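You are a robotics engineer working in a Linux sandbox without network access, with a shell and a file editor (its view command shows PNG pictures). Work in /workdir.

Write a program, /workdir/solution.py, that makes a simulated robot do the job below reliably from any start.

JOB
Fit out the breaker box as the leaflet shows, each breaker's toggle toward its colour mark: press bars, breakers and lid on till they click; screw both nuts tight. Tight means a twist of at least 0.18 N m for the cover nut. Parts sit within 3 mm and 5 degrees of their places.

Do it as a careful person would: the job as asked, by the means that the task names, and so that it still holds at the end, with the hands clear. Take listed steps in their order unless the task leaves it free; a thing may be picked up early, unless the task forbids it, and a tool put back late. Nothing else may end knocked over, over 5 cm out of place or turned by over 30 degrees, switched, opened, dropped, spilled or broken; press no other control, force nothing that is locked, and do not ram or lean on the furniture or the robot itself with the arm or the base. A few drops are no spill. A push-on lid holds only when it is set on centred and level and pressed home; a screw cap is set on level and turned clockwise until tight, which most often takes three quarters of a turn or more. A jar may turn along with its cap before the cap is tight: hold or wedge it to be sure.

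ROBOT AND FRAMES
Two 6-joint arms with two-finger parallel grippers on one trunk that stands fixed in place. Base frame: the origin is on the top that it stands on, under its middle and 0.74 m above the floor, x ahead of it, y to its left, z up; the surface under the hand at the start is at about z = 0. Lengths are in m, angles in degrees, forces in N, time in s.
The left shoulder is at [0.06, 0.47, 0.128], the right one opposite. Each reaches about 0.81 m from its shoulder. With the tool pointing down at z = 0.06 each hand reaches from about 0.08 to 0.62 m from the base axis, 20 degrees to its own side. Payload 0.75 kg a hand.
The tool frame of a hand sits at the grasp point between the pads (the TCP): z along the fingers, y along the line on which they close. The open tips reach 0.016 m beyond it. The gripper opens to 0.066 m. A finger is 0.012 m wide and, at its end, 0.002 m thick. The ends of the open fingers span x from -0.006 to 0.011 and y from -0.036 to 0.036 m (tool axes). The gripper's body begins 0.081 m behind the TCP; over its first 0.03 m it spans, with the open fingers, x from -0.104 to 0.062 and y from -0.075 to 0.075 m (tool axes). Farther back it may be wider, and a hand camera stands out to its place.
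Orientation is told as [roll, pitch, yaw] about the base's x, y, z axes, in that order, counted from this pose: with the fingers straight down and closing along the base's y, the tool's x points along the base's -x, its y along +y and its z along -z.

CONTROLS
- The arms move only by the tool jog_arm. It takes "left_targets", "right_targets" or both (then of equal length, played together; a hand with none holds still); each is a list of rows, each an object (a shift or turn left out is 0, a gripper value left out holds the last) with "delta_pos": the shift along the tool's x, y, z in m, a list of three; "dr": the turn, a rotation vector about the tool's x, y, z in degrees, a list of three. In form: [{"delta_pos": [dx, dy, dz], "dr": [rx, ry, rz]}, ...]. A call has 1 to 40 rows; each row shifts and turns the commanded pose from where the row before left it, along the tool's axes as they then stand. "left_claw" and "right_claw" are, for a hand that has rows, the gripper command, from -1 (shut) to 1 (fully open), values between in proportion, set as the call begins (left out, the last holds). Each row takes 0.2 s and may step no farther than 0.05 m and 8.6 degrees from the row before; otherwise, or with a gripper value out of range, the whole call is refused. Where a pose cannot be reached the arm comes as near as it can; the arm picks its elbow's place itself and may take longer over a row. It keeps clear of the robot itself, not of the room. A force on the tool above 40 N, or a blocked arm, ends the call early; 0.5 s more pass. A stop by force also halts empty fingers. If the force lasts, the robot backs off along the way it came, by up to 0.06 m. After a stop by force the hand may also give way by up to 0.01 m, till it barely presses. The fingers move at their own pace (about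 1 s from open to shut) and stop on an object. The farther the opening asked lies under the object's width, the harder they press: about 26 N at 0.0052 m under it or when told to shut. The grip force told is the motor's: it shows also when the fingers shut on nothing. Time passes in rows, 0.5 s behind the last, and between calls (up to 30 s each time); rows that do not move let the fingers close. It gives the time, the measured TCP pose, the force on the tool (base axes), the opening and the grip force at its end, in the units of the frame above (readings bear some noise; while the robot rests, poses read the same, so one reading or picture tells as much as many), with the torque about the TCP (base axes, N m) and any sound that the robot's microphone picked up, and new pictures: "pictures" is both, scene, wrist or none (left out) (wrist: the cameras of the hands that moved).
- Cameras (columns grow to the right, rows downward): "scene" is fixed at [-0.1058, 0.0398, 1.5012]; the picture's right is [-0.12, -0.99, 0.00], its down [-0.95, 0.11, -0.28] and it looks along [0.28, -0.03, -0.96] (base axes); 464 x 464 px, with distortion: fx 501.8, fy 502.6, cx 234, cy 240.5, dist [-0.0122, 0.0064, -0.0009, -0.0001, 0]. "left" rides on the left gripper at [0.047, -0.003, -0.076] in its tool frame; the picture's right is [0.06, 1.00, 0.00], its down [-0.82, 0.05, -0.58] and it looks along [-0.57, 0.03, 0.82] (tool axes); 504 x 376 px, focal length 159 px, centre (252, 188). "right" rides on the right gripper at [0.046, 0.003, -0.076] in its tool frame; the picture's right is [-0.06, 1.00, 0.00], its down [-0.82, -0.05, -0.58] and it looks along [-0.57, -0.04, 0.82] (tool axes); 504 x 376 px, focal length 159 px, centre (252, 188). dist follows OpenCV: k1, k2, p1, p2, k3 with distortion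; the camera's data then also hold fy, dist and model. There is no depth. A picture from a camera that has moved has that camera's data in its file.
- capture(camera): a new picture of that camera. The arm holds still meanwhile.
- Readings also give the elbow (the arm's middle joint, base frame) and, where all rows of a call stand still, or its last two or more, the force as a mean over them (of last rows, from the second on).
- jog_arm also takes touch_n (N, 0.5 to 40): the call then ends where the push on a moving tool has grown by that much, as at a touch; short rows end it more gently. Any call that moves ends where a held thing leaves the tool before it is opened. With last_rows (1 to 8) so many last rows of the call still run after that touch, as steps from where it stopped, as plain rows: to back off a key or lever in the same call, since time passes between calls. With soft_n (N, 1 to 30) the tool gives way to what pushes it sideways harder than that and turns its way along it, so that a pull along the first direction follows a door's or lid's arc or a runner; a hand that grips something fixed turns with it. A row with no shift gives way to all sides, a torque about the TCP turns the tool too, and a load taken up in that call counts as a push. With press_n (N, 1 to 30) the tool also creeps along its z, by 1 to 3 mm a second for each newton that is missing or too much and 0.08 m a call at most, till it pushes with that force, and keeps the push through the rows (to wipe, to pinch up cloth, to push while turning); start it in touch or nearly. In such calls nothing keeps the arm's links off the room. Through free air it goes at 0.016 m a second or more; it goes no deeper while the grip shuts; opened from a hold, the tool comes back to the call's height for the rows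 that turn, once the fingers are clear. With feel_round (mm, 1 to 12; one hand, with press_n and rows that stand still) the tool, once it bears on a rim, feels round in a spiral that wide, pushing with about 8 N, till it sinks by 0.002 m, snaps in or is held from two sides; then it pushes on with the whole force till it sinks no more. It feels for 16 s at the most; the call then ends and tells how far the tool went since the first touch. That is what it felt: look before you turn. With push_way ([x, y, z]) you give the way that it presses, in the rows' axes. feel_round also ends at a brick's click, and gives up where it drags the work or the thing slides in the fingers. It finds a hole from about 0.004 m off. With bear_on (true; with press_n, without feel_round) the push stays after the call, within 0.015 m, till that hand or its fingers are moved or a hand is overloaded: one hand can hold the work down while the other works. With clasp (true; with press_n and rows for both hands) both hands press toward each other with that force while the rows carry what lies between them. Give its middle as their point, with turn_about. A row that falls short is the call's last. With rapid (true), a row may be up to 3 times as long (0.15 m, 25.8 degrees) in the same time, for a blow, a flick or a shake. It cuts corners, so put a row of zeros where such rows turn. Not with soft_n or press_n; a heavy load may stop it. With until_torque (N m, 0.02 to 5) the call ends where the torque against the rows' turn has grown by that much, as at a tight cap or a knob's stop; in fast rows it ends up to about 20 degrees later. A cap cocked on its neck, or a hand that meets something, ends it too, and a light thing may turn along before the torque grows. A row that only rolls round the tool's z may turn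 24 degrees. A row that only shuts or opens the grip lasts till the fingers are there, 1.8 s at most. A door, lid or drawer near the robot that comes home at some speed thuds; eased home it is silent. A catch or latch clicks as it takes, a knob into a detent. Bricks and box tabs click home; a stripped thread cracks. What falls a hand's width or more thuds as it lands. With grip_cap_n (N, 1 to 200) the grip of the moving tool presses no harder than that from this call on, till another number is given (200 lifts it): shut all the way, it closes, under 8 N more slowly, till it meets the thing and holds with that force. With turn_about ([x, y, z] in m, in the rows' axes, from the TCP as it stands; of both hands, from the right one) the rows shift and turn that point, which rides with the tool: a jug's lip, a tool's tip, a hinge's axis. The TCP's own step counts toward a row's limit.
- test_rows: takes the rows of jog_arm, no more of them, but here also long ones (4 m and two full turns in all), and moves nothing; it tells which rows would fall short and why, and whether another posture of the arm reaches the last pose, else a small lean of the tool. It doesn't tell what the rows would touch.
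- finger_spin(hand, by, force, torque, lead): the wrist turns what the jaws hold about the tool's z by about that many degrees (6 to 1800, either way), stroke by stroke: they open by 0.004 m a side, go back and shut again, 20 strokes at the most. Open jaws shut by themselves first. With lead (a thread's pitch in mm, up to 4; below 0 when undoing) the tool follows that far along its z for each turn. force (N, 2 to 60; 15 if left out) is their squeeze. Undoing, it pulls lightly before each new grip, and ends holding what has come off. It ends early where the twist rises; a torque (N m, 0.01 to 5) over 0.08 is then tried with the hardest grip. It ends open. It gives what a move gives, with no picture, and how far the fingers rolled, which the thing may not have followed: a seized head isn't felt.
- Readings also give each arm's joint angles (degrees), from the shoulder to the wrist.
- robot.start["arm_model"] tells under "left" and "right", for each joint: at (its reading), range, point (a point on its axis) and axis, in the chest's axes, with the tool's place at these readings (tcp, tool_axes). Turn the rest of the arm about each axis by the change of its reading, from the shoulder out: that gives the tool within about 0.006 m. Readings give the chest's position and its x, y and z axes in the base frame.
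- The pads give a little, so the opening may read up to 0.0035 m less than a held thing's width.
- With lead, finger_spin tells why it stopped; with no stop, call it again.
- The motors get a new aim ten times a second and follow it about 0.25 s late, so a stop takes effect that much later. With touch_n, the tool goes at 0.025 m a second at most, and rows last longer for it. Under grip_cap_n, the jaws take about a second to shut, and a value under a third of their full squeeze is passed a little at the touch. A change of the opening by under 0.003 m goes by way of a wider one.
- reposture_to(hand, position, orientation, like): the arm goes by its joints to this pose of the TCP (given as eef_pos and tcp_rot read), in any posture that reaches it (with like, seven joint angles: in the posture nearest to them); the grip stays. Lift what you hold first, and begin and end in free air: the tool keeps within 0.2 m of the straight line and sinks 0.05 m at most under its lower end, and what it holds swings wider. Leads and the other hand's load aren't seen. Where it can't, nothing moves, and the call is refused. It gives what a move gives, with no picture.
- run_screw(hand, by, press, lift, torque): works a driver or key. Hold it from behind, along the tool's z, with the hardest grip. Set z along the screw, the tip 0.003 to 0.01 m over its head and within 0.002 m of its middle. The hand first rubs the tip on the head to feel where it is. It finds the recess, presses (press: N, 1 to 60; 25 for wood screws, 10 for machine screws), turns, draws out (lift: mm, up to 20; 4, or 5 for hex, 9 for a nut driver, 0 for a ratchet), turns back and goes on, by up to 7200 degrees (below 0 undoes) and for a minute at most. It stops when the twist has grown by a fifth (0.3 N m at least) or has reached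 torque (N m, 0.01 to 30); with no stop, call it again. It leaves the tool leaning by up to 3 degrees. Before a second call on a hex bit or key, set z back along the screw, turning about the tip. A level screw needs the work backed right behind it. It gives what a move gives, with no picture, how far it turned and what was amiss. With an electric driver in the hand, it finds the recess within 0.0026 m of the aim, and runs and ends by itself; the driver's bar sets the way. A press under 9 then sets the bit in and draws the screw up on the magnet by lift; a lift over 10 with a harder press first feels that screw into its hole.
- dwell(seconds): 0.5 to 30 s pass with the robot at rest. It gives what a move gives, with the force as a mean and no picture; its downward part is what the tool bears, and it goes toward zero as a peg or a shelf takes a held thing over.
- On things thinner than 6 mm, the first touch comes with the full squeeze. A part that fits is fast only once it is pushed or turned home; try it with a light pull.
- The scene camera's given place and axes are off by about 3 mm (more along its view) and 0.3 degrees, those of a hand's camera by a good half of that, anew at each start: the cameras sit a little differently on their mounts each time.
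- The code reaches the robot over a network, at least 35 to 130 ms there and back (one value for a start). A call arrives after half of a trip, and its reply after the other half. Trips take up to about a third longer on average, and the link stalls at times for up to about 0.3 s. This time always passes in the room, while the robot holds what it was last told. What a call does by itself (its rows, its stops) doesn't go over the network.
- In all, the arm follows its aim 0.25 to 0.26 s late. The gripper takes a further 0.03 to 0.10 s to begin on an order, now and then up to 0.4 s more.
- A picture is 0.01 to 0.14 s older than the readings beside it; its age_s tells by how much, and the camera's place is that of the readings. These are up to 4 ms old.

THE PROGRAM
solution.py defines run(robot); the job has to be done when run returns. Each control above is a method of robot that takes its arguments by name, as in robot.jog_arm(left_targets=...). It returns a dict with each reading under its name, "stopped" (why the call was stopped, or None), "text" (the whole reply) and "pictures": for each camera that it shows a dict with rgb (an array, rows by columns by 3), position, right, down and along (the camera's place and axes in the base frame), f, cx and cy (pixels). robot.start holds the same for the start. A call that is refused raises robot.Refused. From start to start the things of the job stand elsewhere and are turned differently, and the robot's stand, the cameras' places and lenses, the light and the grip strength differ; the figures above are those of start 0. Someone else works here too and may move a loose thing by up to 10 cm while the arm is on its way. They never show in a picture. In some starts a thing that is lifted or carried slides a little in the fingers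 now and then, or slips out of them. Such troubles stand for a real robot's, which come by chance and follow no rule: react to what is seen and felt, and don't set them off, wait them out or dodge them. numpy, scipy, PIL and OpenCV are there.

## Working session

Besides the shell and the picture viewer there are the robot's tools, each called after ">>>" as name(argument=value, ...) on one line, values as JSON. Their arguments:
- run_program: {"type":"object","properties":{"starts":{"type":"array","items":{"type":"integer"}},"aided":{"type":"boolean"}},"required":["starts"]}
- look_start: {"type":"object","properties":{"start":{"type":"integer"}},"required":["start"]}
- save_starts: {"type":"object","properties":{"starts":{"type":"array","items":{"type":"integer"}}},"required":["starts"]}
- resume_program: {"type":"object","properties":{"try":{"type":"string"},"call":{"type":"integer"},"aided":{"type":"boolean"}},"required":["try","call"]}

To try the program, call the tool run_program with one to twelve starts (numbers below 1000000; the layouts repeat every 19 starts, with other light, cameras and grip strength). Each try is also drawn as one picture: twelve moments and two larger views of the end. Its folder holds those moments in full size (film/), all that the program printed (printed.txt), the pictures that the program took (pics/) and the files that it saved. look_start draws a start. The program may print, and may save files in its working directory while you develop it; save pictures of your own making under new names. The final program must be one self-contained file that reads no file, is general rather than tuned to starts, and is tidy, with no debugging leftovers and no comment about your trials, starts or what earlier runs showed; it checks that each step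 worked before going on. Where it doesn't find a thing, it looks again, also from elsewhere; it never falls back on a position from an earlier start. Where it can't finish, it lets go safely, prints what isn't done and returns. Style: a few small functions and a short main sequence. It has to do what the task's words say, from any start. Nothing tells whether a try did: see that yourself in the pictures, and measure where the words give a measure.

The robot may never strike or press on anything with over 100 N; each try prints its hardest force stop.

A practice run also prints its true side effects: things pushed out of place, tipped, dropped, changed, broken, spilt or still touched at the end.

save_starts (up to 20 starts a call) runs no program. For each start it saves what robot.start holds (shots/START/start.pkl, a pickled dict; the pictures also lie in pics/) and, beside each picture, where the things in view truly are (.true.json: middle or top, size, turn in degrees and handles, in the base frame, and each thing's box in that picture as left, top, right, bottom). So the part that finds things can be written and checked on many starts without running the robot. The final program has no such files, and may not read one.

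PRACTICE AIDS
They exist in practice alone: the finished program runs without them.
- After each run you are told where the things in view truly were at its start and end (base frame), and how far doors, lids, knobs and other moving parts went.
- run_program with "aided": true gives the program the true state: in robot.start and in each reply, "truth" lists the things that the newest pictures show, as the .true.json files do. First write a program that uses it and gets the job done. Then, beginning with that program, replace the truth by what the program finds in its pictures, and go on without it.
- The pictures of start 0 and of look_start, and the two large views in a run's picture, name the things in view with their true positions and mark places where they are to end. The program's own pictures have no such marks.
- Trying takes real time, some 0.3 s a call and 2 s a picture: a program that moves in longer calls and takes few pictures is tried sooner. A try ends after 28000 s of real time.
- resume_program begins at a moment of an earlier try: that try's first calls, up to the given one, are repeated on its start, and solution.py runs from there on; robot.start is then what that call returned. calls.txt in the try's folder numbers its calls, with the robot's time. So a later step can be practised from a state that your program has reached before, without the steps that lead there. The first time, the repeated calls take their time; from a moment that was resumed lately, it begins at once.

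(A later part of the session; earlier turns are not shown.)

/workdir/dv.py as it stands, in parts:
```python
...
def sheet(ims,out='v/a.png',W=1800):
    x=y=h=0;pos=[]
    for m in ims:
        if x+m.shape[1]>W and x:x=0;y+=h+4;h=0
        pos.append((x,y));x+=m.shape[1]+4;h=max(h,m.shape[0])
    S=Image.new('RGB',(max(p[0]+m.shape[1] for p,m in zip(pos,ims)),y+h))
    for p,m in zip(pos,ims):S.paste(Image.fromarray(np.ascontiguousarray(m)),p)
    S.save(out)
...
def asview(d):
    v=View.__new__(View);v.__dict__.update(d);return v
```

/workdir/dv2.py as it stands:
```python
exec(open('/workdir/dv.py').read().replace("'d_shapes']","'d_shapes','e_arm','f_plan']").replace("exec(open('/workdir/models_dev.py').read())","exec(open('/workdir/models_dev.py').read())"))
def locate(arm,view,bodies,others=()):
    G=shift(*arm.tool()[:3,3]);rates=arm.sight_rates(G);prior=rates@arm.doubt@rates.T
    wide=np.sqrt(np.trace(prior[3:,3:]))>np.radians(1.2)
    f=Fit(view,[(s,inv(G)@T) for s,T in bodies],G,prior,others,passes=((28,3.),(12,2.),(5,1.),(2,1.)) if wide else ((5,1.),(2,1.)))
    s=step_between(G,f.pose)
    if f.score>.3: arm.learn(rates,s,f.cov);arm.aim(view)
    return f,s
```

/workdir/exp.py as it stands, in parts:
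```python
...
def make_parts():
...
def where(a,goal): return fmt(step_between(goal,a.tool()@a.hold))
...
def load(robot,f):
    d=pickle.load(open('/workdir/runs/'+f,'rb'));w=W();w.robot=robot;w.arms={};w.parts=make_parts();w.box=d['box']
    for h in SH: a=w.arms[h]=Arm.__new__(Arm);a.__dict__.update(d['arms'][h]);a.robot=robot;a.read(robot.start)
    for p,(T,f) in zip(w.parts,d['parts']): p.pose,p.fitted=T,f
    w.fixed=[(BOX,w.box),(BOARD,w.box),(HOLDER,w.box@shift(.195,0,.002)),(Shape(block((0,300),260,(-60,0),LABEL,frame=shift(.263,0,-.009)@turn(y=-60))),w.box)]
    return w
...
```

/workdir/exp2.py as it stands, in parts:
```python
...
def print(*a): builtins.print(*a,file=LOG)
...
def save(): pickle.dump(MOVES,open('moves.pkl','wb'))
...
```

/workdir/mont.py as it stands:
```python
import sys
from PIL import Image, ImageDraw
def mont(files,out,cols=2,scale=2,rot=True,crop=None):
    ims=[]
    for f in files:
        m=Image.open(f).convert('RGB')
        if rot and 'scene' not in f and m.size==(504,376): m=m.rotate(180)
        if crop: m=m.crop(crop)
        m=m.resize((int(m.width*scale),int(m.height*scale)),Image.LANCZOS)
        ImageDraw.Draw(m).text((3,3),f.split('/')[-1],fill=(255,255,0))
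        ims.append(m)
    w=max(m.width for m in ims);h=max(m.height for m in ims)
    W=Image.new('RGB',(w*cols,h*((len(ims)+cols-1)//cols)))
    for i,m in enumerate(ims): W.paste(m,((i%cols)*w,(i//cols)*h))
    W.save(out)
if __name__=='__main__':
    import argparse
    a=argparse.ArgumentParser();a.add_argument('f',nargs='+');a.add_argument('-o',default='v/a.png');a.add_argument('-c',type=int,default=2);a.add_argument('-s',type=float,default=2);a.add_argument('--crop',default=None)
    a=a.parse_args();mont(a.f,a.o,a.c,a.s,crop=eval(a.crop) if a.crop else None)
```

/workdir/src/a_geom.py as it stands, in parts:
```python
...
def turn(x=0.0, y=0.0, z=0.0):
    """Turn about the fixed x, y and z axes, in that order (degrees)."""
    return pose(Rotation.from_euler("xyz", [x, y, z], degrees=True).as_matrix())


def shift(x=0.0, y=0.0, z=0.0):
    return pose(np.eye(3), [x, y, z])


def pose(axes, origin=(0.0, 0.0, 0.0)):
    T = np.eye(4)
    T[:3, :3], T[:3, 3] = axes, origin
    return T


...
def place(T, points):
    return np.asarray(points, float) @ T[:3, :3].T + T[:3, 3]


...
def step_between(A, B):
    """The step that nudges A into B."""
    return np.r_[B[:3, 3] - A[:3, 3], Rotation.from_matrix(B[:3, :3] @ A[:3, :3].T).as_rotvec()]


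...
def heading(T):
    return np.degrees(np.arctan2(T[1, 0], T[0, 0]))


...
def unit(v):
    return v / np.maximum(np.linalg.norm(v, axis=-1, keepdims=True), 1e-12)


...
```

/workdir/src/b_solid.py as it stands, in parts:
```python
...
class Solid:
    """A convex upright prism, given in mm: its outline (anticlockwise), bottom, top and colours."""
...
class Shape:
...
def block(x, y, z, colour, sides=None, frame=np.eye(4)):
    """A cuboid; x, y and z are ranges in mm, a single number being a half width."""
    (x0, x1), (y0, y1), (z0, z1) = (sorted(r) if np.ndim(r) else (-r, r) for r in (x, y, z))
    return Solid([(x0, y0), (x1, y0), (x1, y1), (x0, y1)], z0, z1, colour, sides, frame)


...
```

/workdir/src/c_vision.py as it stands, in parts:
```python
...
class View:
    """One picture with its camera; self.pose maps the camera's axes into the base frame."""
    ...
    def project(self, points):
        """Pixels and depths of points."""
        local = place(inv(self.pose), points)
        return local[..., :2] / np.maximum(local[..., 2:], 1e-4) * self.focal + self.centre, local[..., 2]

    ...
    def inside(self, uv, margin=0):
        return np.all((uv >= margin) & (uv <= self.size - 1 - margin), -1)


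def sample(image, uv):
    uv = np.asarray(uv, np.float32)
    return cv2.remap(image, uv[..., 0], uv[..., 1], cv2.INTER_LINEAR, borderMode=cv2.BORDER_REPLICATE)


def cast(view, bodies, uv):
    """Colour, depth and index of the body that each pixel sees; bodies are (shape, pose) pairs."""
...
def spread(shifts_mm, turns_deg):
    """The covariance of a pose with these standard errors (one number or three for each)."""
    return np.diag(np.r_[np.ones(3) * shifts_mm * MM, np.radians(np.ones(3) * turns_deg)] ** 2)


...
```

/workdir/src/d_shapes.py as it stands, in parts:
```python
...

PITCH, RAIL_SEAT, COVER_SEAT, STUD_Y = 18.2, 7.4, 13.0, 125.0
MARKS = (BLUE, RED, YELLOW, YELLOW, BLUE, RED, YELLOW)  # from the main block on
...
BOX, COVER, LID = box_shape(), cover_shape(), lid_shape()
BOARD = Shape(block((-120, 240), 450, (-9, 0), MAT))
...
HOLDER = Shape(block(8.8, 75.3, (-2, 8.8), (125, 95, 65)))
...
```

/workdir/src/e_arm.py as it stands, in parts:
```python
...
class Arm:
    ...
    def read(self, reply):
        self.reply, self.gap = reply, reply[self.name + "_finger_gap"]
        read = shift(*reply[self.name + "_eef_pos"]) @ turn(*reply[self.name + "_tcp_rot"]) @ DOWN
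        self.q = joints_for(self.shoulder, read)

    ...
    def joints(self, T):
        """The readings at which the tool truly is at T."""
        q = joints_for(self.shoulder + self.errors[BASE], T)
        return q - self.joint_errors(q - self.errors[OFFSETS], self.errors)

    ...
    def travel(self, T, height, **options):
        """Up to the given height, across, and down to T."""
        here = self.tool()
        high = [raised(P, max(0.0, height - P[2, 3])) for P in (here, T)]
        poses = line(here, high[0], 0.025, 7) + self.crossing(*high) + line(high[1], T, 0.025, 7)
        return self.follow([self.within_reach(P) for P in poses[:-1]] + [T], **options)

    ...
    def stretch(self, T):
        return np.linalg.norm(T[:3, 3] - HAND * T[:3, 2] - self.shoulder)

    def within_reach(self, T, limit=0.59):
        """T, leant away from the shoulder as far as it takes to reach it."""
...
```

```bash
cd /workdir && cat > t23.py <<'E'
exec(open('dv2.py').read())
class R: start=pickle.load(open('shots/4/start.pkl','rb'))
a=Arm(R,'right');box=shift(.265,.075,.009);s=1
T=a.within_reach(box@shift(z=.01)@turn(x=20*s)@turn(y=-25)@DOWN@shift(-.025,0,-.11));a.q=a.joints(T);print(T[:3,3],np.degrees(a.q))
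G=a.within_reach(shift(.42,-.02,.15)@turn(z=90)@DOWN)
a.follow=lambda poses,**k:[print(P[:3,3].round(3),np.degrees(a.joints(P)).round(0),round(a.stretch(P),3)) for P in poses]
a.travel(G,.15)
E
python3 t23.py; grep -E "^3[12] " runs/015_start4/calls.txt
```

```text
[0.24 0.04 0.12] [ 77.74  22.35  -4.9  -26.55  50.95  95.19]
[0.24 0.04 0.14] [ 78.  22.  -6. -26.  53.  94.] 0.489
[0.24 0.04 0.15] [ 78.  21.  -8. -25.  55.  93.] 0.495
[0.25 0.03 0.15] [ 76.  21.  -9. -22.  56.  82.] 0.498
[0.27 0.03 0.15] [ 74.  22. -10. -20.  57.  72.] 0.502
[0.28 0.03 0.15] [ 71.  22. -12. -17.  58.  62.] 0.506
[0.29 0.02 0.15] [ 69.  23. -14. -15.  60.  52.] 0.511
[0.3  0.02 0.15] [ 67.  24. -16. -13.  61.  42.] 0.517
[0.32 0.01 0.15] [ 65.  25. -18. -11.  63.  33.] 0.523
[0.33 0.01 0.15] [ 63.  27. -20.  -9.  66.  23.] 0.529
[0.34 0.01 0.15] [ 62.  28. -23.  -7.  68.  14.] 0.536
[0.36 0.   0.15] [ 60.  30. -26.  -6.  71.   5.] 0.544
[ 0.37 -0.    0.15] [ 58.  32. -30.  -4.  73.  -4.] 0.552
[ 0.38 -0.01  0.15] [ 56.  34. -34.  -3.  77. -13.] 0.56
[ 0.39 -0.01  0.15] [ 55.  36. -38.  -2.  80. -22.] 0.569
[ 0.41 -0.02  0.15] [ 53.  39. -44.  -1.  84. -30.] 0.578
[ 0.42 -0.02  0.15] [ 51.  43. -50.   0.  89. -39.] 0.587
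[ 0.42 -0.02  0.15] [ 51.  43. -50.  -0.  89. -39.] 0.587
31 65.2 s capture
32 69.3 s jog_arm
```

```bash
cd /workdir && cat > t24.py <<'E'
exec(open('dv2.py').read())
for s in(4,3,13):
    d=pickle.load(open(f'runs/015_start{s}/survey.pkl','rb'));print(s,[v['pose'][:3,3].round(3).tolist() for v in d['views'][6:]])
E
python3 t24.py; ls runs/015_start4/film;  python3 mont.py runs/015_start4/film/{08,09,10}*.png -c 3 -s 1.2 -o v/a.png
```

```text
4 [[0.411, -0.077, 0.213], [0.261, -0.175, 0.223], [0.457, -0.277, 0.225], [0.26, -0.387, 0.225], [0.438, -0.487, 0.226], [0.297, -0.585, 0.225]]
3 [[0.409, -0.074, 0.214], [0.256, -0.177, 0.224], [0.454, -0.275, 0.225], [0.258, -0.383, 0.224], [0.435, -0.485, 0.229], [0.277, -0.606, 0.224]]
13 [[0.41, -0.074, 0.213], [0.257, -0.177, 0.223], [0.456, -0.276, 0.223], [0.259, -0.386, 0.224], [0.437, -0.487, 0.228], [0.292, -0.585, 0.223]]
00_0s.png
01_6s.png
02_21s.png
03_29s.png
04_34s.png
05_39s.png
06_54s.png
07_61s.png
08_69s.png
09_74s.png
10_86s.png
11_86s.png
```

View /workdir/v/a.png

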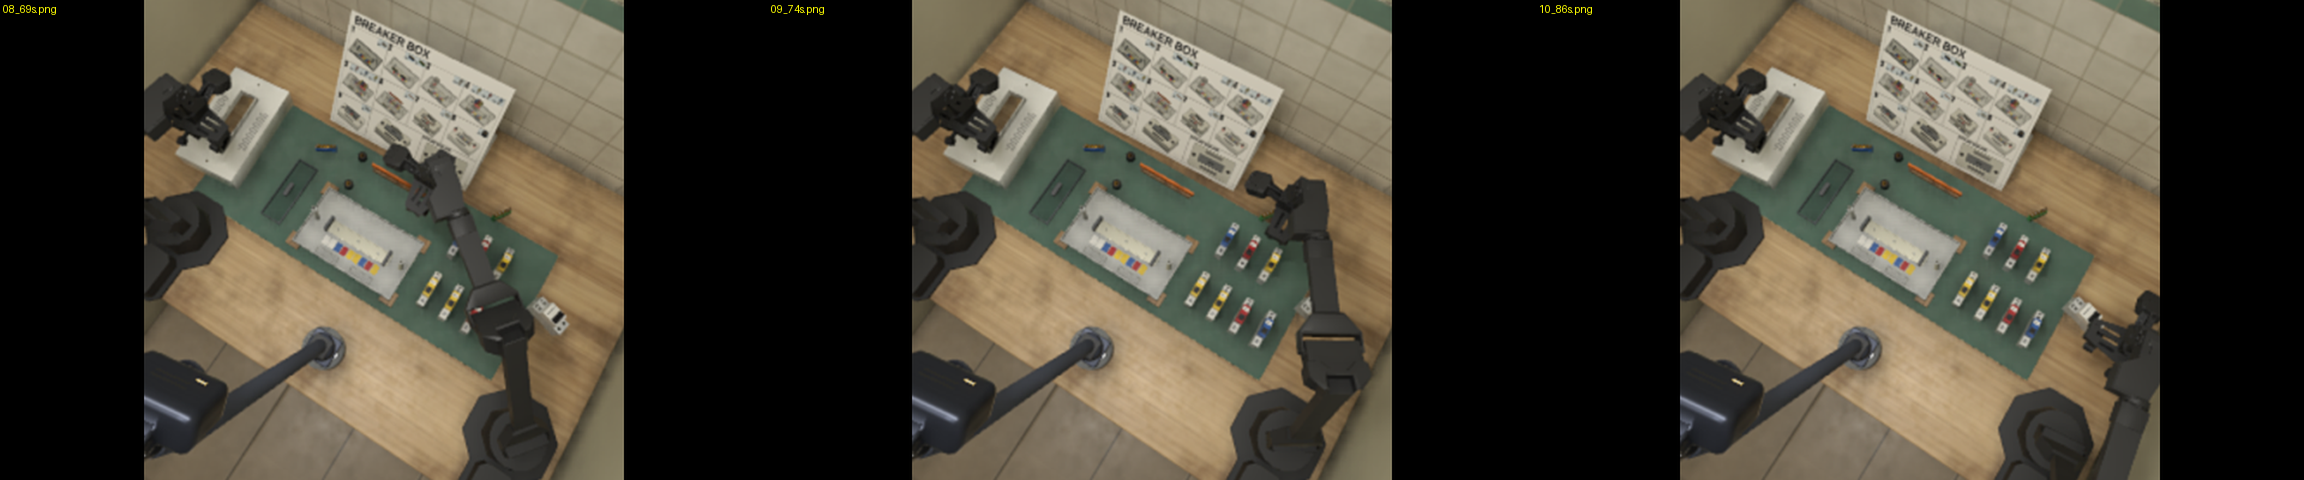

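```bash
cd /workdir && cat > t25.py <<'E'
exec(open('dv2.py').read())
ims=[]
for s in(4,1,3,17):
    d=pickle.load(open(f'runs/015_start{s}/survey.pkl','rb'));v=asview(d['scene']);b=d['box']
    X,Y=np.meshgrid(np.arange(.6,-.35,-.002),np.arange(.9,-.9,-.002),indexing='ij')
    P=np.stack([X+b[0,3],Y+b[1,3],0*X],-1);im=sample(v.rgb,v.project(P)[0]).copy()
    for y in(.7,.65,-.65,-.7): im[::4,int((.9-y)/.002)]=(255,0,255)
    for x in(.4,.45): im[int((.6-x)/.002),::4]=(255,0,255)
    ims.append(im)
sheet(ims,W=1810)
E
python3 t25.py
```

```text
(no output)
```

View /workdir/v/a.png

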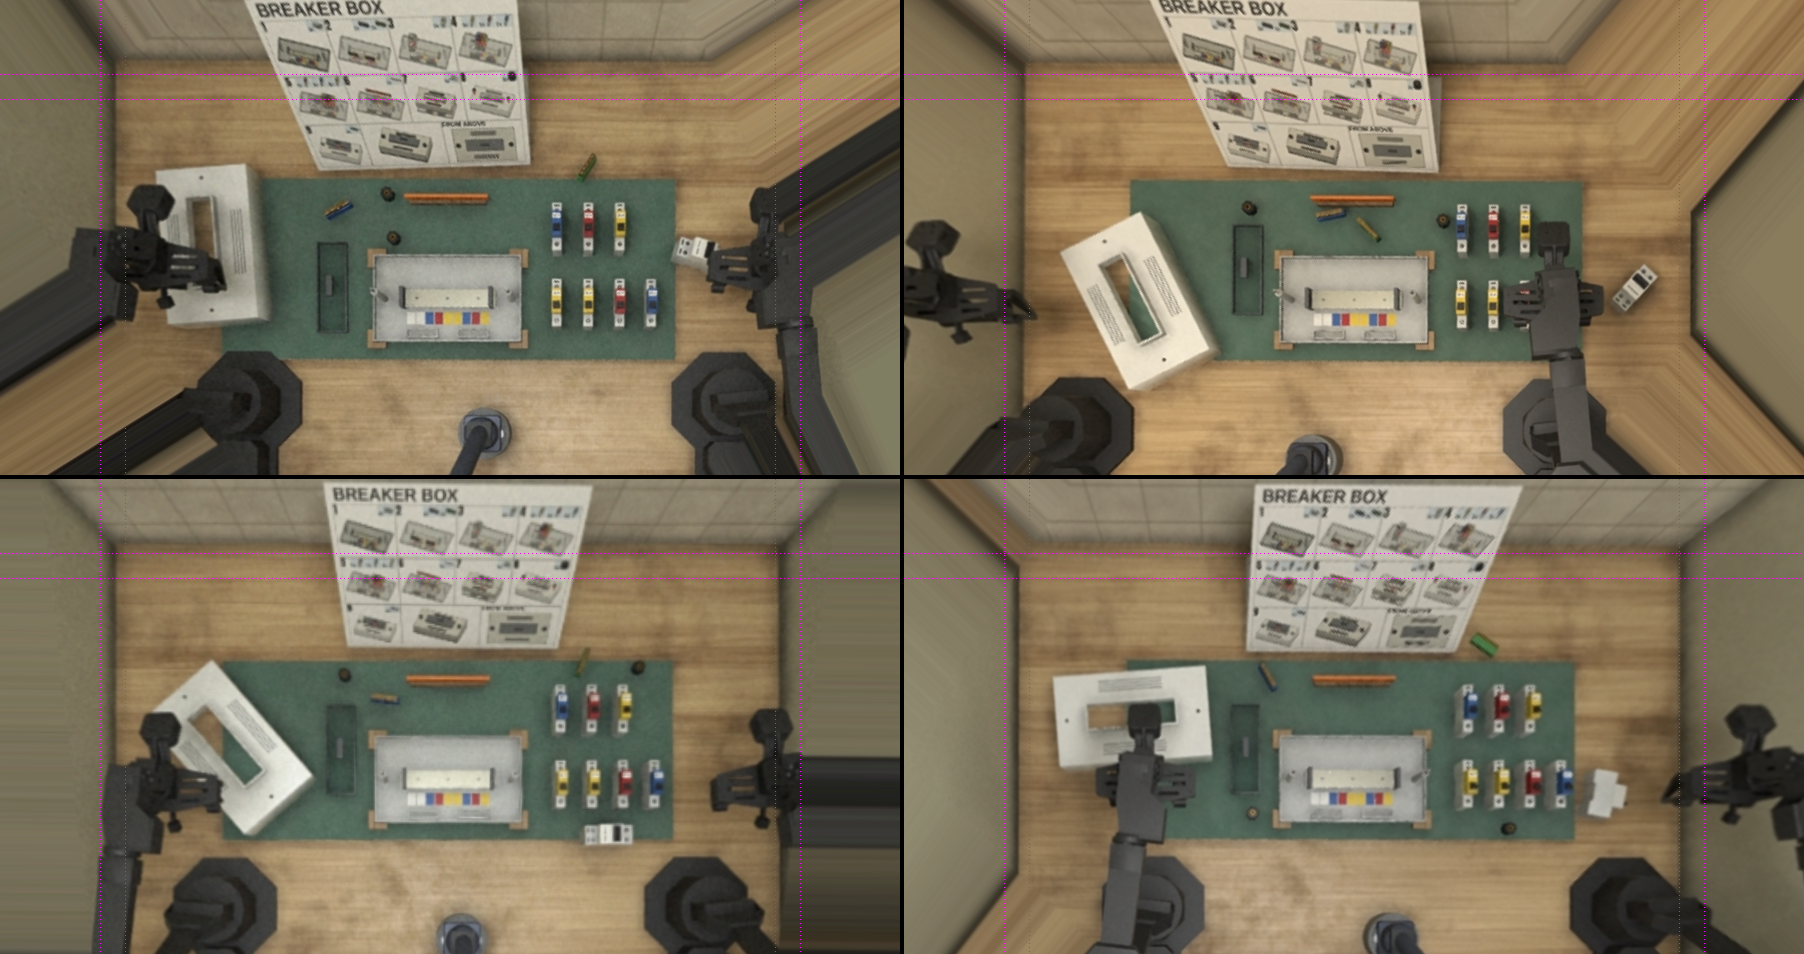

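```bash
cd /workdir
cat > src/c2_search.py <<'E'


# ---------------------------------------------------------------- searching the table for a shape

TABLE = np.array([[0.06, -0.76], [0.68, 0.76]])  # the searched area's corners


def clearness(view, points):
    """How well a picture shows these points: near, from above and past the fingers."""
    uv, depth = view.project(points)
    way = view.pose[:3, 3] - points
    distance = np.linalg.norm(way, axis=-1)
    free = (1 - sample(view.hidden, np.atleast_2d(uv))) * view.inside(uv, 2) * (depth > 0.02)
    return free * (way[..., 2] / distance) ** 6 * (view.focal[0] * MM / distance) ** 2


def slopes(image):
    """An image's colour slopes along both axes, scaled to about one at every clear edge."""
    smooth = cv2.GaussianBlur(image @ CHANNELS, (0, 0), 0.8)
    both = np.dstack([cv2.Sobel(smooth, -1, 1, 0), cv2.Sobel(smooth, -1, 0, 1)]) / 8
    return both / np.sqrt(cv2.GaussianBlur((both ** 2).sum(2), (0, 0), 1) + 12)[..., None]


class Map:
    """The table from straight above, pieced together from pictures."""

    def __init__(self, views):
        self.views, self.layers = views, {}

    def layer(self, cell, height):
        """The slopes of what lies at this height, in square cells; rows run along x."""
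        if (cell, height) not in self.layers:
            grid = np.stack(np.meshgrid(*(np.arange(*ends, cell) for ends in TABLE.T), [height], indexing="ij"), -1)[:, :, 0]
            total, weights = 0, 1e-3
            for view in self.views:
                weight = cv2.erode(clearness(view, grid), np.ones((3, 3))).astype(np.float32)[..., None]
                image = sample(cv2.GaussianBlur(view.rgb, (0, 0), 0.5), view.project(grid)[0])
                total, weights = total + weight * slopes(image), weights + weight
            self.layers[cell, height] = total / weights
        return self.layers[cell, height]

    def likely_poses(self, shape, rest, count):
        """Poses at which the shape, lying as rest says, best matches the map."""
        radius = np.linalg.norm(place(rest, shape.edges)[..., :2], axis=-1).max()
        cell = 2 * MM if radius < 0.07 else 4 * MM
        colours, heights = portrait(shape, rest, radius + 4 * cell, cell)
        edges = np.linalg.norm(slopes(colours), axis=2)
        levels = [h for h in np.unique(heights) if edges[heights == h].sum() > 0.2 * edges.sum()]
        best, best_yaw, middle = -1, 0, [len(colours) // 2] * 2
        for yaw in np.linspace(0, 360, int(2.5 * radius / cell), endpoint=False):
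            turning = cv2.getRotationMatrix2D(middle, yaw, 1)
            pattern = slopes(cv2.warpAffine(colours, turning, heights.shape, borderMode=cv2.BORDER_REPLICATE))
            level = cv2.warpAffine(heights, turning, heights.shape, flags=cv2.INTER_NEAREST)
            match = sum(cv2.matchTemplate(self.layer(cell, h)[..., k:k + 3], pattern[..., k:k + 3] * (level == h)[..., None],
                                          cv2.TM_CCORR) for h in levels for k in (0, 3))
            match /= (pattern ** 2)[np.isin(level, levels)].sum()
            best, best_yaw = np.maximum(best, match), np.where(match > best, yaw, best_yaw)
        peaks = np.argwhere(best == cv2.dilate(best, np.ones((9, 9))))
        peaks = peaks[np.argsort(-best[tuple(peaks.T)])[:count]]
        return [(best[i, j], shift(*TABLE[0] + cell * (np.array([i, j]) + middle)) @ turn(z=best_yaw[i, j]) @ rest) for i, j in peaks]


def portrait(shape, rest, half, cell):
    """The shape's colours from straight above, and the height of the top at or beside each cell."""
    size, eye = 2 * int(half / cell) + 1, 5.0
    view = View(dict(right=(0, 1, 0), down=(1, 0, 0), along=-UP, position=eye * UP, f=3 * eye / cell,
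                     cx=1.5 * size, cy=1.5 * size, rgb=np.zeros((1, 1, 3))))
    colours, depth, owner = cast(view, [(shape, rest)], np.dstack(np.meshgrid(*[np.arange(3.0 * size)] * 2)))
    colours[owner < 0] = np.mean([MAT, MAT, WOOD], 0)
    heights = cv2.dilate(np.where(owner < 0, 0, eye - depth), np.ones((11, 11)))[1::3, 1::3]
    return cv2.resize(colours, (size, size), interpolation=cv2.INTER_AREA), np.round(heights / 0.012) * 0.012
E
cat > t26.py <<'E'
exec(open('exp.py').read());exec(open('src/c2_search.py').read())
import sys
def loadS(s):
    d=pickle.load(open(glob.glob(f'runs/01[56]_start{s}/survey.pkl')[0],'rb'))
    def un(v): v=asview(v);v.rgb=v.rgb.astype(np.float32);v.hidden=v.hidden.astype(np.float32);return v
    d['views']=[un(v) for v in d['views']];d['cal']=[un(v) for v in d['cal']];d['scene']=un(d['scene']);return d
if __name__=='__main__':
  P=make_parts();kinds={p.name:p for p in P}
  for s in map(int,sys.argv[1:]):
    d=loadS(s);M=Map(d['views']);t0=time.time()
    for n,p in kinds.items():
        tr=[t for t in d['truth'] if t['name']==n];t1=time.time();C=M.likely_poses(p.shape,shift(z=.009),8);o=[]
        for sc,T in C:
            t=min(tr,key=lambda t:np.linalg.norm(t['centre'][:2]-T[:2,3]));e=np.linalg.norm(t['centre'][:2]-T[:2,3])*1e3
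            o.append('%.2f*(%.0f,%.0f)'%(sc,e,(heading(T)-t['yaw']-90+180)%360-180) if e<15 else '%.2f'%sc)
        print(s,n[:8],len(tr),' '.join(o[:6]),'%.1fs'%(time.time()-t1))
    X=np.stack(np.meshgrid(*(np.arange(*e,.002) for e in TABLE.T),[.02],indexing='ij'),-1)[:,:,0]
    W=[clearness(v,X)[...,None] for v in d['views']];im=sum(w*sample(v.rgb,v.project(X)[0]) for w,v in zip(W,d['views']))/(sum(W)+1e-6)
    Image.fromarray(im.astype(np.uint8)[::-1,::-1]).save(f'v/m{s}.png')
E
python3 t26.py 4 17 && python3 mont.py v/m4.png v/m17.png -c 1 -s 2
```

```text
4 earth te 1 0.57 0.53 0.51 0.47 0.47 0.45 4.9s
4 neutral  1 0.56 0.53*(1,2) 0.53 0.46 0.46 0.45 3.9s
4 main bre 1 0.59*(3,-3) 0.43 0.42 0.42 0.40 0.39 6.1s
4 twenty a 2 0.56*(2,0) 0.46*(2,0) 0.42 0.41 0.41 0.40 6.2s
4 ten amp  2 0.59*(1,0) 0.57 0.56 0.55*(2,0) 0.46 0.45 6.2s
4 sixteen  3 0.77*(0,0) 0.75*(0,0) 0.68*(1,0) 0.62 0.57 0.52 6.0s
4 busbar c 1 0.81*(1,0) 0.40 0.38 0.32 0.32 0.28 0.9s
4 breaker  1 0.59*(1,179) 0.27 0.24 0.22 0.22 0.22 2.5s
4 cover nu 2 0.51*(4,-34) 0.48 0.48 0.45 0.44 0.42 0.8s
4 window l 1 0.57*(5,3) 0.48 0.44 0.42 0.42 0.40 1.0s
17 earth te 1 0.59 0.54 0.51 0.50 0.48 0.48 5.0s
17 neutral  1 0.63*(2,178) 0.53 0.50 0.50 0.48 0.48 3.6s
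17 main bre 1 0.48 0.44 0.39 0.38 0.38 0.38 5.7s
17 twenty a 2 0.53*(2,0) 0.51*(3,0) 0.49 0.45 0.42 0.42 5.5s
17 ten amp  2 0.63 0.59*(2,0) 0.58 0.56 0.44*(2,0) 0.40 5.2s
17 sixteen  3 0.82*(1,0) 0.77*(0,0) 0.70*(0,0) 0.65 0.47 0.46 5.7s
17 busbar c 1 0.80*(2,0) 0.34 0.32 0.27 0.27 0.27 0.8s
17 breaker  1 0.48*(9,-177) 0.26 0.26 0.26 0.25 0.24 2.3s
17 cover nu 2 0.47 0.46 0.44 0.44 0.43 0.43 0.8s
17 window l 1 0.37 0.36 0.36 0.36 0.36 0.36 1.0s
```

View /workdir/v/a.png

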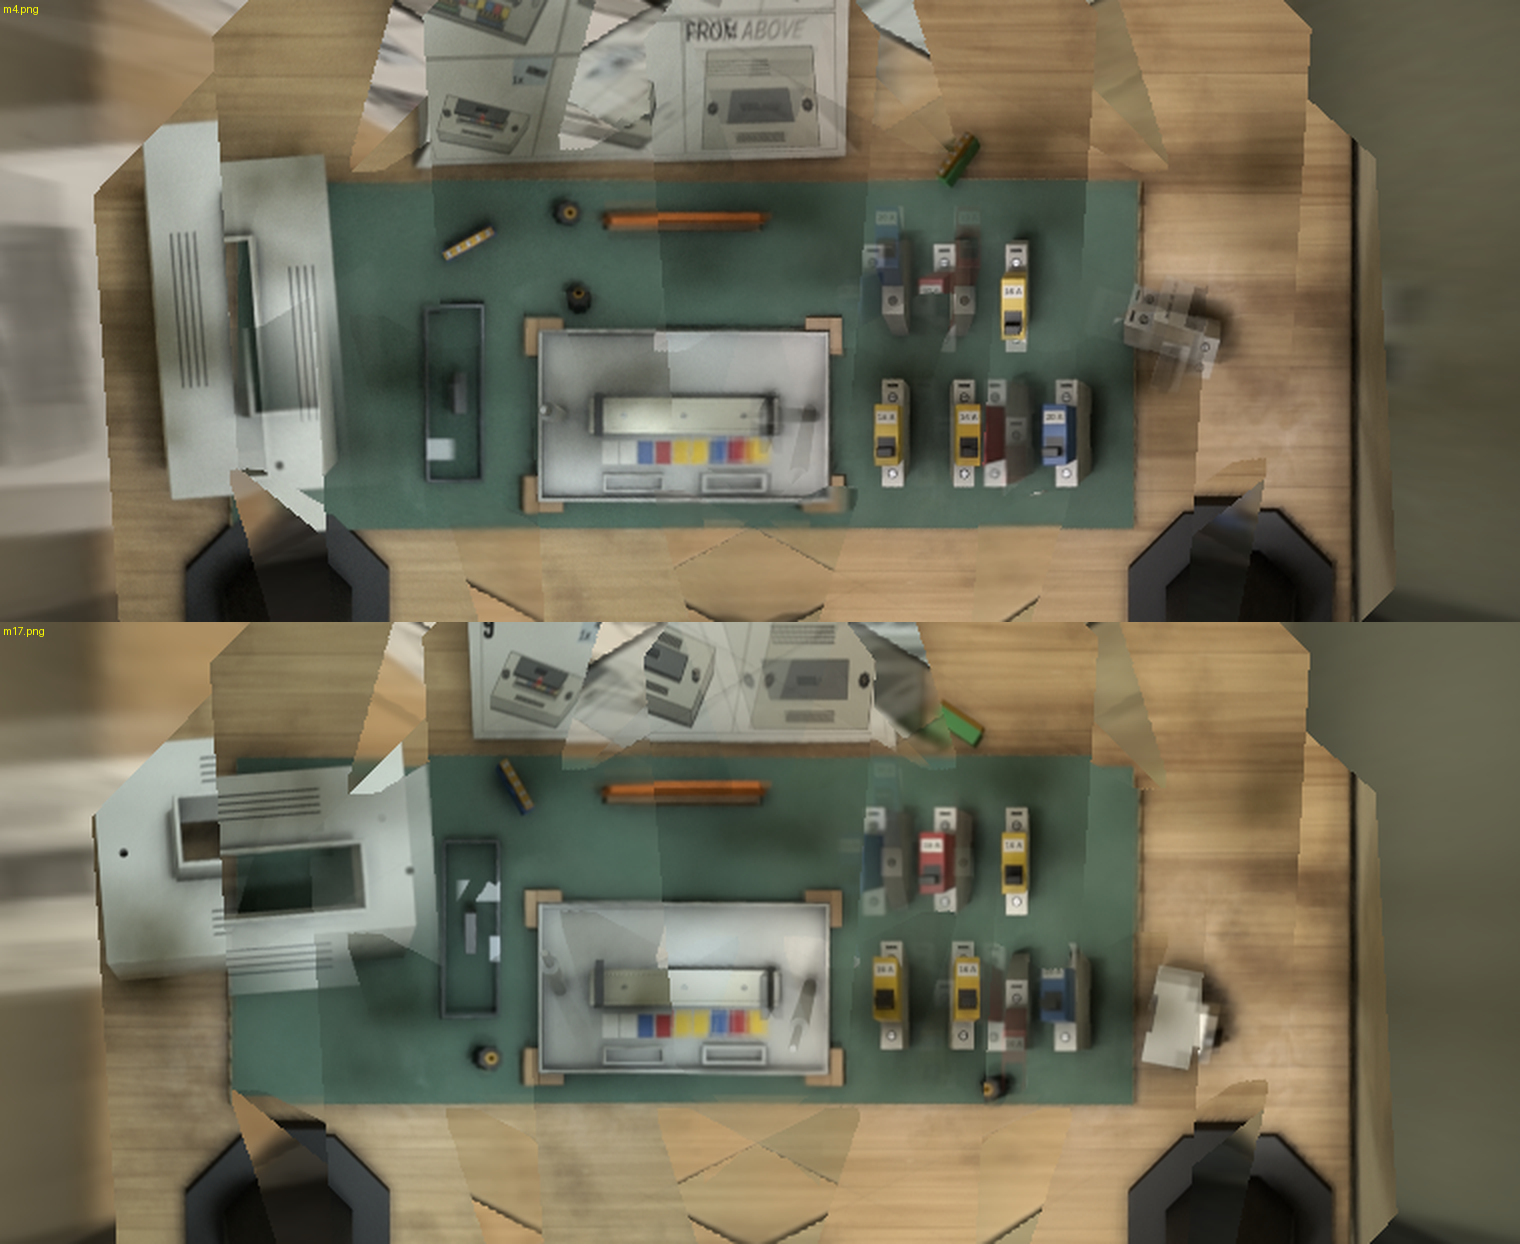

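```bash
cd /workdir && cat > src/c2_search.py <<'E'


# ---------------------------------------------------------------- searching the table for a shape

TABLE = np.array([[0.06, -0.76], [0.68, 0.76]])  # corners of the area that is searched


def clearness(view, points, hidden):
    """How well a picture shows these points: near, from above and not hidden."""
    uv, depth = view.project(points)
    way = view.pose[:3, 3] - points
    distance = np.linalg.norm(way, axis=-1)
    free = (1 - sample(hidden, uv)) * view.inside(uv, 2) * (depth > 0.02)
    return free * (way[..., 2] / distance) ** 6 * (view.focal[0] * MM / distance) ** 2


def silhouettes(view, bodies):
    """The pixels that the fingers or the bodies take up."""
    mask = np.zeros_like(view.hidden)
    for shape, T in bodies:
        for solid in shape.solids:
            uv, depth = view.project(place(T, solid.corners))
            if depth.max() > 0.02:
                cv2.fillConvexPoly(mask, cv2.convexHull(uv[depth > 0.005].clip(-9000, 9000).round().astype(np.int32)), 1)
    return np.maximum(view.hidden, cv2.dilate(mask, np.ones((3, 3))))


def slopes(image):
    """An image's colour slopes along both axes, scaled to about one at every clear edge."""
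    smooth = cv2.GaussianBlur(image @ CHANNELS, (0, 0), 0.8)
    both = np.dstack([cv2.Sobel(smooth, -1, 1, 0), cv2.Sobel(smooth, -1, 0, 1)]) / 8
    return both / np.sqrt(cv2.GaussianBlur((both ** 2).sum(2), (0, 0), 1) + 12)[..., None]


def layer(views, masks, cell, height):
    """The slopes of what lies at this height, pieced together from the pictures; rows run along x."""
    grid = np.stack(np.meshgrid(*(np.arange(*ends, cell) for ends in TABLE.T), [height], indexing="ij"), -1)[:, :, 0]
    total, weights = 0, 3e-3
    for view, mask in zip(views, masks):
        weight = cv2.erode(clearness(view, grid, mask), np.ones((3, 3))).astype(np.float32)[..., None]
        image = sample(cv2.GaussianBlur(view.rgb, (0, 0), 0.25 * cell / MM), view.project(grid)[0])
        total, weights = total + weight * slopes(image), weights + weight
    return total / weights


def portrait(shape, rest, half, cell):
    """The shape's colours from straight above, and the height of the top at or beside each cell."""
    size, eye = 2 * int(half / cell) + 1, 5.0
    view = View(dict(right=(0, 1, 0), down=(1, 0, 0), along=-UP, position=eye * UP, f=3 * eye / cell,
                     cx=1.5 * size, cy=1.5 * size, rgb=np.zeros((1, 1, 3))))
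    colours, depth, owner = cast(view, [(shape, rest)], np.dstack(np.meshgrid(*[np.arange(3.0 * size)] * 2)))
    colours[owner < 0] = np.mean([MAT, MAT, MAT, WOOD], 0)
    heights = cv2.dilate(np.where(owner < 0, 0, eye - depth), np.ones((11, 11)))[1::3, 1::3]
    return cv2.resize(colours, (size, size), interpolation=cv2.INTER_AREA), np.round(heights / 0.012) * 0.012


def likely_poses(views, known, shape, rest, yaws, count):
    """Where, apart from the known bodies, the shape best matches the pictures, lying as rest says."""
    radius = np.linalg.norm(place(rest, shape.edges)[..., :2], axis=-1).max()
    cell = np.clip(radius / 16, 2 * MM, 3 * MM) if radius < 0.1 else 5 * MM
    colours, heights = portrait(shape, rest, radius + 4 * cell, cell)
    edges, masks = np.linalg.norm(slopes(colours), axis=2), [silhouettes(view, known) for view in views]
    layers = {h: layer(views, masks, cell, h) for h in np.unique(heights) if edges[heights == h].sum() > 0.2 * edges.sum()}
    best, best_yaw, middle = -1, 0, [len(colours) // 2] * 2
    for yaw in np.arange(0, yaws, 130 * cell / radius):
        turning = cv2.getRotationMatrix2D(middle, yaw, 1)
        pattern = slopes(cv2.warpAffine(colours, turning, heights.shape, borderMode=cv2.BORDER_REPLICATE))
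        level = cv2.warpAffine(heights, turning, heights.shape, flags=cv2.INTER_NEAREST)
        match = sum(cv2.matchTemplate(image[..., k:k + 3], pattern[..., k:k + 3] * (level == h)[..., None], cv2.TM_CCORR)
                    for h, image in layers.items() for k in (0, 3)) / (pattern ** 2)[np.isin(level, list(layers))].sum()
        best, best_yaw = np.maximum(best, match), np.where(match > best, yaw, best_yaw)
    peaks = np.argwhere((best == cv2.dilate(best, np.ones((9, 9)))) & (best > 0.15))
    peaks = peaks[np.argsort(-best[tuple(peaks.T)])[:count]]
    return [shift(*TABLE[0] + cell * (peak + middle)) @ turn(z=best_yaw[tuple(peak)]) @ rest for peak in peaks]


def hue_error(view, shape, T, others):
    """How far the picture's hues on the body are from the body's own."""
    uv = view.project(place(T, shape.edges.reshape(-1, 3)))[0]
    uv = np.dstack(np.meshgrid(*np.linspace(uv.min(0), uv.max(0), 50).T))
    colours, _, owner = cast(view, [(shape, T)] + others, uv)
    own = (owner == 0) & view.inside(uv) & (sample(view.hidden, uv) == 0)
    return np.linalg.norm(unit(sample(view.rgb, uv)[own] + 20) - unit(colours[own] + 20), axis=1).mean() if own.any() else 1.0
E
python3 - <<'E'
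import re
s=open('/workdir/src/d_shapes.py').read()
s=s.replace("18.2, 7.4, 13.0, 125.0","18.2, 7.4, 13.5, 125.0")
s+='''LEAFLET = Shape(block((0, 300), 210, (-2, 0), LABEL, frame=turn(y=-60)),
                Solid([(0, 0), (280, 0), (150, 257)], -209, 209, GREY, frame=turn(x=90)))
WALLS = Shape(block((465, 600), 800, (0, 900), GREY), *(block((-500, 600), (s * 668, s * 800), (0, 900), GREY) for s in (-1, 1)))
STAND = Shape(rod(0, 0, 45, (0, 40), GREY), rod(0, 0, 22, (0, 600), DARK))
ARM_BASE = Shape(rod(0, 0, 108, (0, 15), BLACK), rod(0, 0, 62, (0, 165), BLACK))
'''
open('/workdir/src/d_shapes.py','w').write(s)
E
cat > t27.py <<'E'
exec(open('t26.py').read().split("if __name__")[0])
def lying(shape,R):
    c=place(R,shape.edges.reshape(-1,3));m=(c.min(0)+c.max(0))/2;return shift(-m[0],-m[1],.006-c[:,2].min())@R
def verify(views,shapes,T,oth):
    pts=place(T,shapes[0].edges[::3,0])[None]
    cl=[clearness(v,pts,v.hidden).mean() for v in views];v=views[int(np.argmax(cl))]
    errs=[hue_error(v,s,T,oth) for s in shapes];k=int(np.argmin(errs))
    f=Fit(v,[(shapes[k],I4)],T,spread((4,4,3),(4,4,5)),oth);return k,f,hue_error(v,shapes[k],f.pose,oth)
P=make_parts();K=[([11],180,0),([10],180,0),([5,3,4],360,0),([2],360,1),([14],180,0),([0,1],180,1),([12],1,0)]
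for s in map(int,sys.argv[1:]):
    d=loadS(s);b=d['box'];V=d['views'];t0=time.time()
    C=likely_poses([d['scene']],[],BOX,shift(z=.009),360,3);F=[Fit(d['scene'],[(BOX,I4)],T,spread((6,6,.1),(.01,.01,2))) for T in C]
    print('== %d box'%s,' '.join('%.2f'%f.score for f in F),fmt(step_between(b,F[0].pose)),'%.1fs'%(time.time()-t0),end=' ');t0=time.time()
    F=[Fit(d['scene'],[(LEAFLET,I4)],shift(b[0,3]+.263,b[1,3]+y),spread((8,12,.1),(.01,.01,2))) for y in np.arange(-.14,.15,.02)];f=max(F,key=lambda f:f.score)
    print('leaf',' '.join('%.0f'%(100*f.score) for f in F),fmt(step_between(b,f.pose)),'%.1fs'%(time.time()-t0))
    known=[(BOX,b),(LEAFLET,f.pose),(WALLS,shift(*b[:2,3])),(ARM_BASE,shift(.06,.47)),(ARM_BASE,shift(.06,-.47))];ground=[(BOARD,b),(HOLDER,b@shift(.195,0,.002))]
    for ks,yaws,lie in K:
        shapes=[P[k].shape for k in ks];t0=time.time();out=[]
        rests=[I4]+([turn(x=90),turn(x=-90)] if ks==[2] else [turn(y=90)] if lie else [])
        need=sum(P[k].name==p.name for k in ks for p in P)
        for ri,R in enumerate(rests):
            for T in likely_poses(V,known,shapes[0],lying(shapes[0],R),360 if ri else yaws,need+4):
                k,f,e=verify(V,shapes,T,ground+known);c=place(f.pose,(shapes[0].low+shapes[0].high)/2)
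                tr=[t for t in d['truth'] if t['name']==P[ks[k]].name];err=min([np.linalg.norm(t['centre']-c)*1e3 for t in tr]+[99])
                out.append((f.score-e,'%s%.0f/%.0f%s'%('L' if ri else '',100*f.score,100*e,'*%.0f'%err if err<15 else ''),shapes[k],f.pose,err))
        out.sort(key=lambda o:-o[0]);print('  ',P[ks[0]].name[:9],' '.join(o[1] for o in out[:need+2]),'%.1fs'%(time.time()-t0),'' if all(o[4]<15 for o in out[:need]) else '<<<<')
        known+=[(o[2],o[3]) for o in out[:need] if o[4]<15]+([ground[1]] if ks==[10] else [])
E
(python3 t27.py 0 1 2 3 4 5 > o1.txt 2>&1 &  python3 t27.py 7 9 12 13 17 18 > o2.txt 2>&1; wait); cat o1.txt o2.txt
```

```text
== 0 box 0.36 0.20 0.06 [-4.8 -3.5 -0. ] [-0.   0.   0.1] 2.0s leaf 20 22 23 25 25 25 44 44 44 25 23 22 22 21 19 [255.9   2.4  -9. ] [-0.   0.   0.6] 0.9s
   breaker b 89/3*0 23/11 3/10 2.3s 
   busbar co 58/9*10 17/35 16/36 2.4s 
   sixteen a 70/9*1 65/8*2 63/7*2 64/11*2 60/10*1 56/8*3 44/14 30/14 16/15 4.3s <<<<
   main brea 74/5*3 23/6 L8/15 8.3s 
   window li 56/4*2 30/7 9/4 2.0s 
   earth ter 52/15*2 45/17*1 L50/25 L46/25 6.2s 
   cover nut 53/10*4 12/13 7/20 5/18 1.1s <<<<
== 1 box 0.43 0.23 0.16 [-3.  -4.5 -0. ] [-0.   0.  -0.2] 2.1s leaf 20 20 20 20 21 22 23 26 47 47 47 27 25 25 24 [261.7  41.5  -9. ] [ 0.   0.  -1.5] 1.1s
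   breaker b 84/3*3 49/5 39/5 2.5s 
   busbar co 60/10*11 23/37 17/36 2.5s 
   sixteen a 62/8*3 60/7*6 59/8*4 57/8*6 56/7*3 53/8*3 18/17 9/17 8/16 4.5s <<<<
   main brea L17/18 11/12 L9/14 8.6s <<<<
   window li 29/3*5 18/5 7/15 2.1s 
   earth ter 35/13*4 33/12*4 L24/25*8 L12/21*10 6.9s 
   cover nut 59/8*2 46/8*5 16/14 12/10 1.1s 
== 2 box 0.43 0.19 0.10 [ 1.6  3.4 -0. ] [-0.   0.   0.2] 2.3s leaf 23 39 39 39 23 21 21 19 19 18 17 15 14 14 12 [276.  -99.1  -9. ] [-0.   0.   0.5] 1.0s
   breaker b 79/4*4 50/4 14/6 1.7s 
   busbar co 59/8*12 16/36 14/37 2.7s 
   sixteen a 67/6*1 67/7*0 67/10*1 65/8*2 55/7*1 58/11*1 53/9*2 21/16 15/18 5.2s 
   main brea L7/15 L7/15 6/14 8.5s <<<<
   window li 30/3*4 16/5 12/5 2.1s 
   earth ter 34/11*3 33/18*3 L26/19*8 L26/28 5.8s 
   cover nut 65/10*4 45/9*4 15/18 12/20 1.4s 
== 3 box 0.33 0.20 0.12 [-2.9  4.4 -0. ] [-0.   0.   0.1] 2.3s leaf 24 25 26 27 27 28 52 52 52 29 27 27 25 25 23 [263.4  -4.2  -9. ] [ 0.   0.  -0.7] 0.7s
   breaker b 55/5*8 7/13 6/12 1.9s 
   busbar co 60/9*12 13/40 9/44 2.6s 
   sixteen a 65/5*1 66/9*1 62/7*2 62/7*1 55/6*1 55/9*1 54/8*2 19/15 17/17 4.7s 
   main brea 69/4*1 L14/11 L13/11 8.2s 
   window li 36/3*5 18/5 15/6 1.8s 
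   earth ter 51/18*5 47/19*3 39/12*4 L39/26 6.3s 
   cover nut 71/5*5 48/11*5 10/21 7/19 0.9s 
== 4 box 0.43 0.22 0.18 [-0.2  1.8  0. ] [ 0.   0.  -0.1] 1.7s leaf 17 18 18 19 22 23 23 25 24 42 42 26 26 24 24 [266.4  49.3  -9. ] [-0.   0.   1.8] 0.7s
   breaker b 74/2*2 28/4 8/14 1.5s 
   busbar co 56/9*10 19/37 9/33 2.6s 
   sixteen a 69/6*1 70/8*1 65/8*1 63/7*1 64/8*1 57/7*1 21/13 5/15 5/17 4.4s <<<<
   main brea 53/5*1 L21/8 L11/13 7.8s 
   window li 49/5*2 28/7 27/7 1.8s 
   earth ter 44/18 L42/25 L36/25 L24/24*6 6.0s <<<<
   cover nut 57/7*4 44/8*4 17/17 8/13 0.9s 
== 5 box 0.37 0.15 0.14 [ 3.6 -5.1 -0. ] [-0.   0.   0.1] 1.8s leaf 16 17 18 19 20 19 41 41 41 18 18 18 16 15 15 [264.3  -4.4  -9. ] [ 0.  -0.  -0.1] 0.6s
   breaker b 83/3*2 46/6 7/14 1.4s 
   busbar co 60/8*10 18/34 17/33 2.6s 
   sixteen a 72/7*1 70/9*2 66/8*1 64/8*1 65/9*2 63/8*2 62/8*2 19/15 14/16 4.0s 
   main brea 58/7*2 L9/14 L7/14 8.9s 
   window li 28/3*2 23/7 13/7 2.1s 
   earth ter 55/17 L50/23 L42/24 15/25 5.9s <<<<
   cover nut 69/9*4 37/9*4 24/9 13/10 1.0s 
== 7 box 0.37 0.15 0.13 [ 7.3 -6.   0. ] [-0.  -0.  -0.1] 2.0s leaf 10 10 10 13 13 14 14 14 26 26 26 14 13 13 13 [270.4  35.2  -9. ] [ 0.  -0.  -0.4] 0.9s
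   breaker b 81/3*3 23/9 10/15 2.1s 
   busbar co 60/7*12 13/35 9/38 2.5s 
   sixteen a 63/6*1 63/7*0 64/10*1 61/8*1 59/7*2 56/9*2 54/10*2 15/18 12/19 4.4s 
   main brea 60/6*6 L12/8 L12/8 8.0s 
   window li 31/4*4 22/9 12/12 1.9s 
   earth ter 47/13*3 33/13*2 L37/21*12 L35/21*9 6.5s 
   cover nut 64/9*6 55/15*4 10/18 6/20 1.1s 
== 9 box 0.44 0.21 0.20 [-9.7  2.6 -0. ] [-0.  0.  0.] 2.2s leaf 23 25 25 27 48 48 27 26 24 23 22 22 20 17 16 [259.7 -41.5  -9. ] [ 0.   0.  -1.1] 1.2s
   breaker b 45/4*8 22/5 16/5 2.4s 
   busbar co 56/10*10 18/34 18/35 2.4s 
   sixteen a 67/7*1 63/7*2 64/9*1 59/7*2 60/10*1 58/9*1 53/7*2 15/14 12/15 4.4s 
   main brea L11/15 L10/14 L10/14 8.1s <<<<
   window li 25/4*4 13/19 7/20 2.0s 
   earth ter 43/13*5 30/13*2 L41/26 L32/24 6.8s 
   cover nut 18/6 15/8 15/9 9/17 1.0s <<<<
== 12 box 0.44 0.20 0.18 [-2.1 -0.5 -0. ] [-0.   0.  -0.1] 1.9s leaf 19 19 21 21 21 37 37 37 37 19 18 17 17 17 16 [266.  -14.1  -9. ] [-0.  -0.   0.4] 0.7s
   breaker b 8/11 6/11 6/11 2.2s <<<<
   busbar co 58/12*11 18/35 15/37 3.1s 
   sixteen a 68/7*6 68/8*1 68/11*6 62/7*6 57/7*6 58/8*6 56/9*6 19/14 19/15 4.4s 
   main brea L13/5 L16/13 L16/14 8.2s <<<<
   window li 38/4*4 20/6 13/6 1.9s 
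   earth ter 43/13*6 L42/23*11 L36/21*11 L23/28 5.6s 
   cover nut 59/7*3 36/7*9 22/12 10/17 0.8s 
== 13 box 0.54 0.23 0.20 [2.9 1.4 0. ] [ 0.  -0.   0.3] 1.8s leaf 12 13 13 14 15 15 17 37 37 38 18 17 17 16 15 [271.8  18.5  -9. ] [-0.   0.   1.9] 0.5s
   breaker b 78/5*3 6/12 5/16 1.3s 
   busbar co 61/7*10 10/26 8/26 2.7s 
   sixteen a 71/7*1 70/9*2 64/10*2 63/9*2 59/7*3 57/8*1 23/15 18/14 7/18 3.8s <<<<
   main brea 59/6*1 17/8 9/13 7.3s 
   window li 19/3*6 17/13 6/6 2.0s 
   earth ter 59/17 46/16*2 L46/24 L18/28 5.8s <<<<
   cover nut 61/8*5 14/10 13/9 7/15 0.8s <<<<
== 17 box 0.36 0.13 0.18 [-2.3  7.7 -0. ] [ 0. -0. -0.] 2.0s leaf 20 26 24 26 26 25 53 53 53 25 25 25 25 23 21 [254.9   7.1  -9. ] [ 0.  -0.  -0.4] 0.7s
   breaker b 87/3*2 53/4 13/8 1.5s 
   busbar co 59/8*11 13/30 10/32 2.2s 
   sixteen a 69/7*1 68/8*1 58/9*1 55/8*1 52/9*2 51/8*2 21/17 17/19 16/18 4.4s <<<<
   main brea L71/5*3 L69/5*3 L8/13 7.3s 
   window li 28/9 24/5*5 13/8 2.1s <<<<
   earth ter 45/16*3 L41/23 L31/27 L28/25 5.9s <<<<
   cover nut 57/9*3 15/9*14 10/11 7/11 1.1s 
== 18 box 0.50 0.17 0.16 [-8.5 -2.2 -0. ] [-0.  0. -0.] 2.0s leaf 21 21 19 44 44 44 18 17 17 16 15 16 16 14 12 [259.2 -49.9  -9. ] [-0.   0.  -0.3] 1.1s
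   breaker b 85/5*0 22/6 19/15 1.3s 
   busbar co 61/8*12 16/36 15/37 2.3s 
   sixteen a 68/7*1 66/6*4 67/10*4 64/9*4 60/7*4 56/9*4 57/11*4 21/18 18/17 4.1s 
   main brea 68/4*6 15/18 11/15 7.7s 
   window li 36/4*3 20/6 17/6 2.7s 
   earth ter 51/13*4 42/14*2 L38/20*9 L39/23*12 6.2s 
   cover nut 56/10*4 54/10*3 12/10 5/20 1.0s 
```

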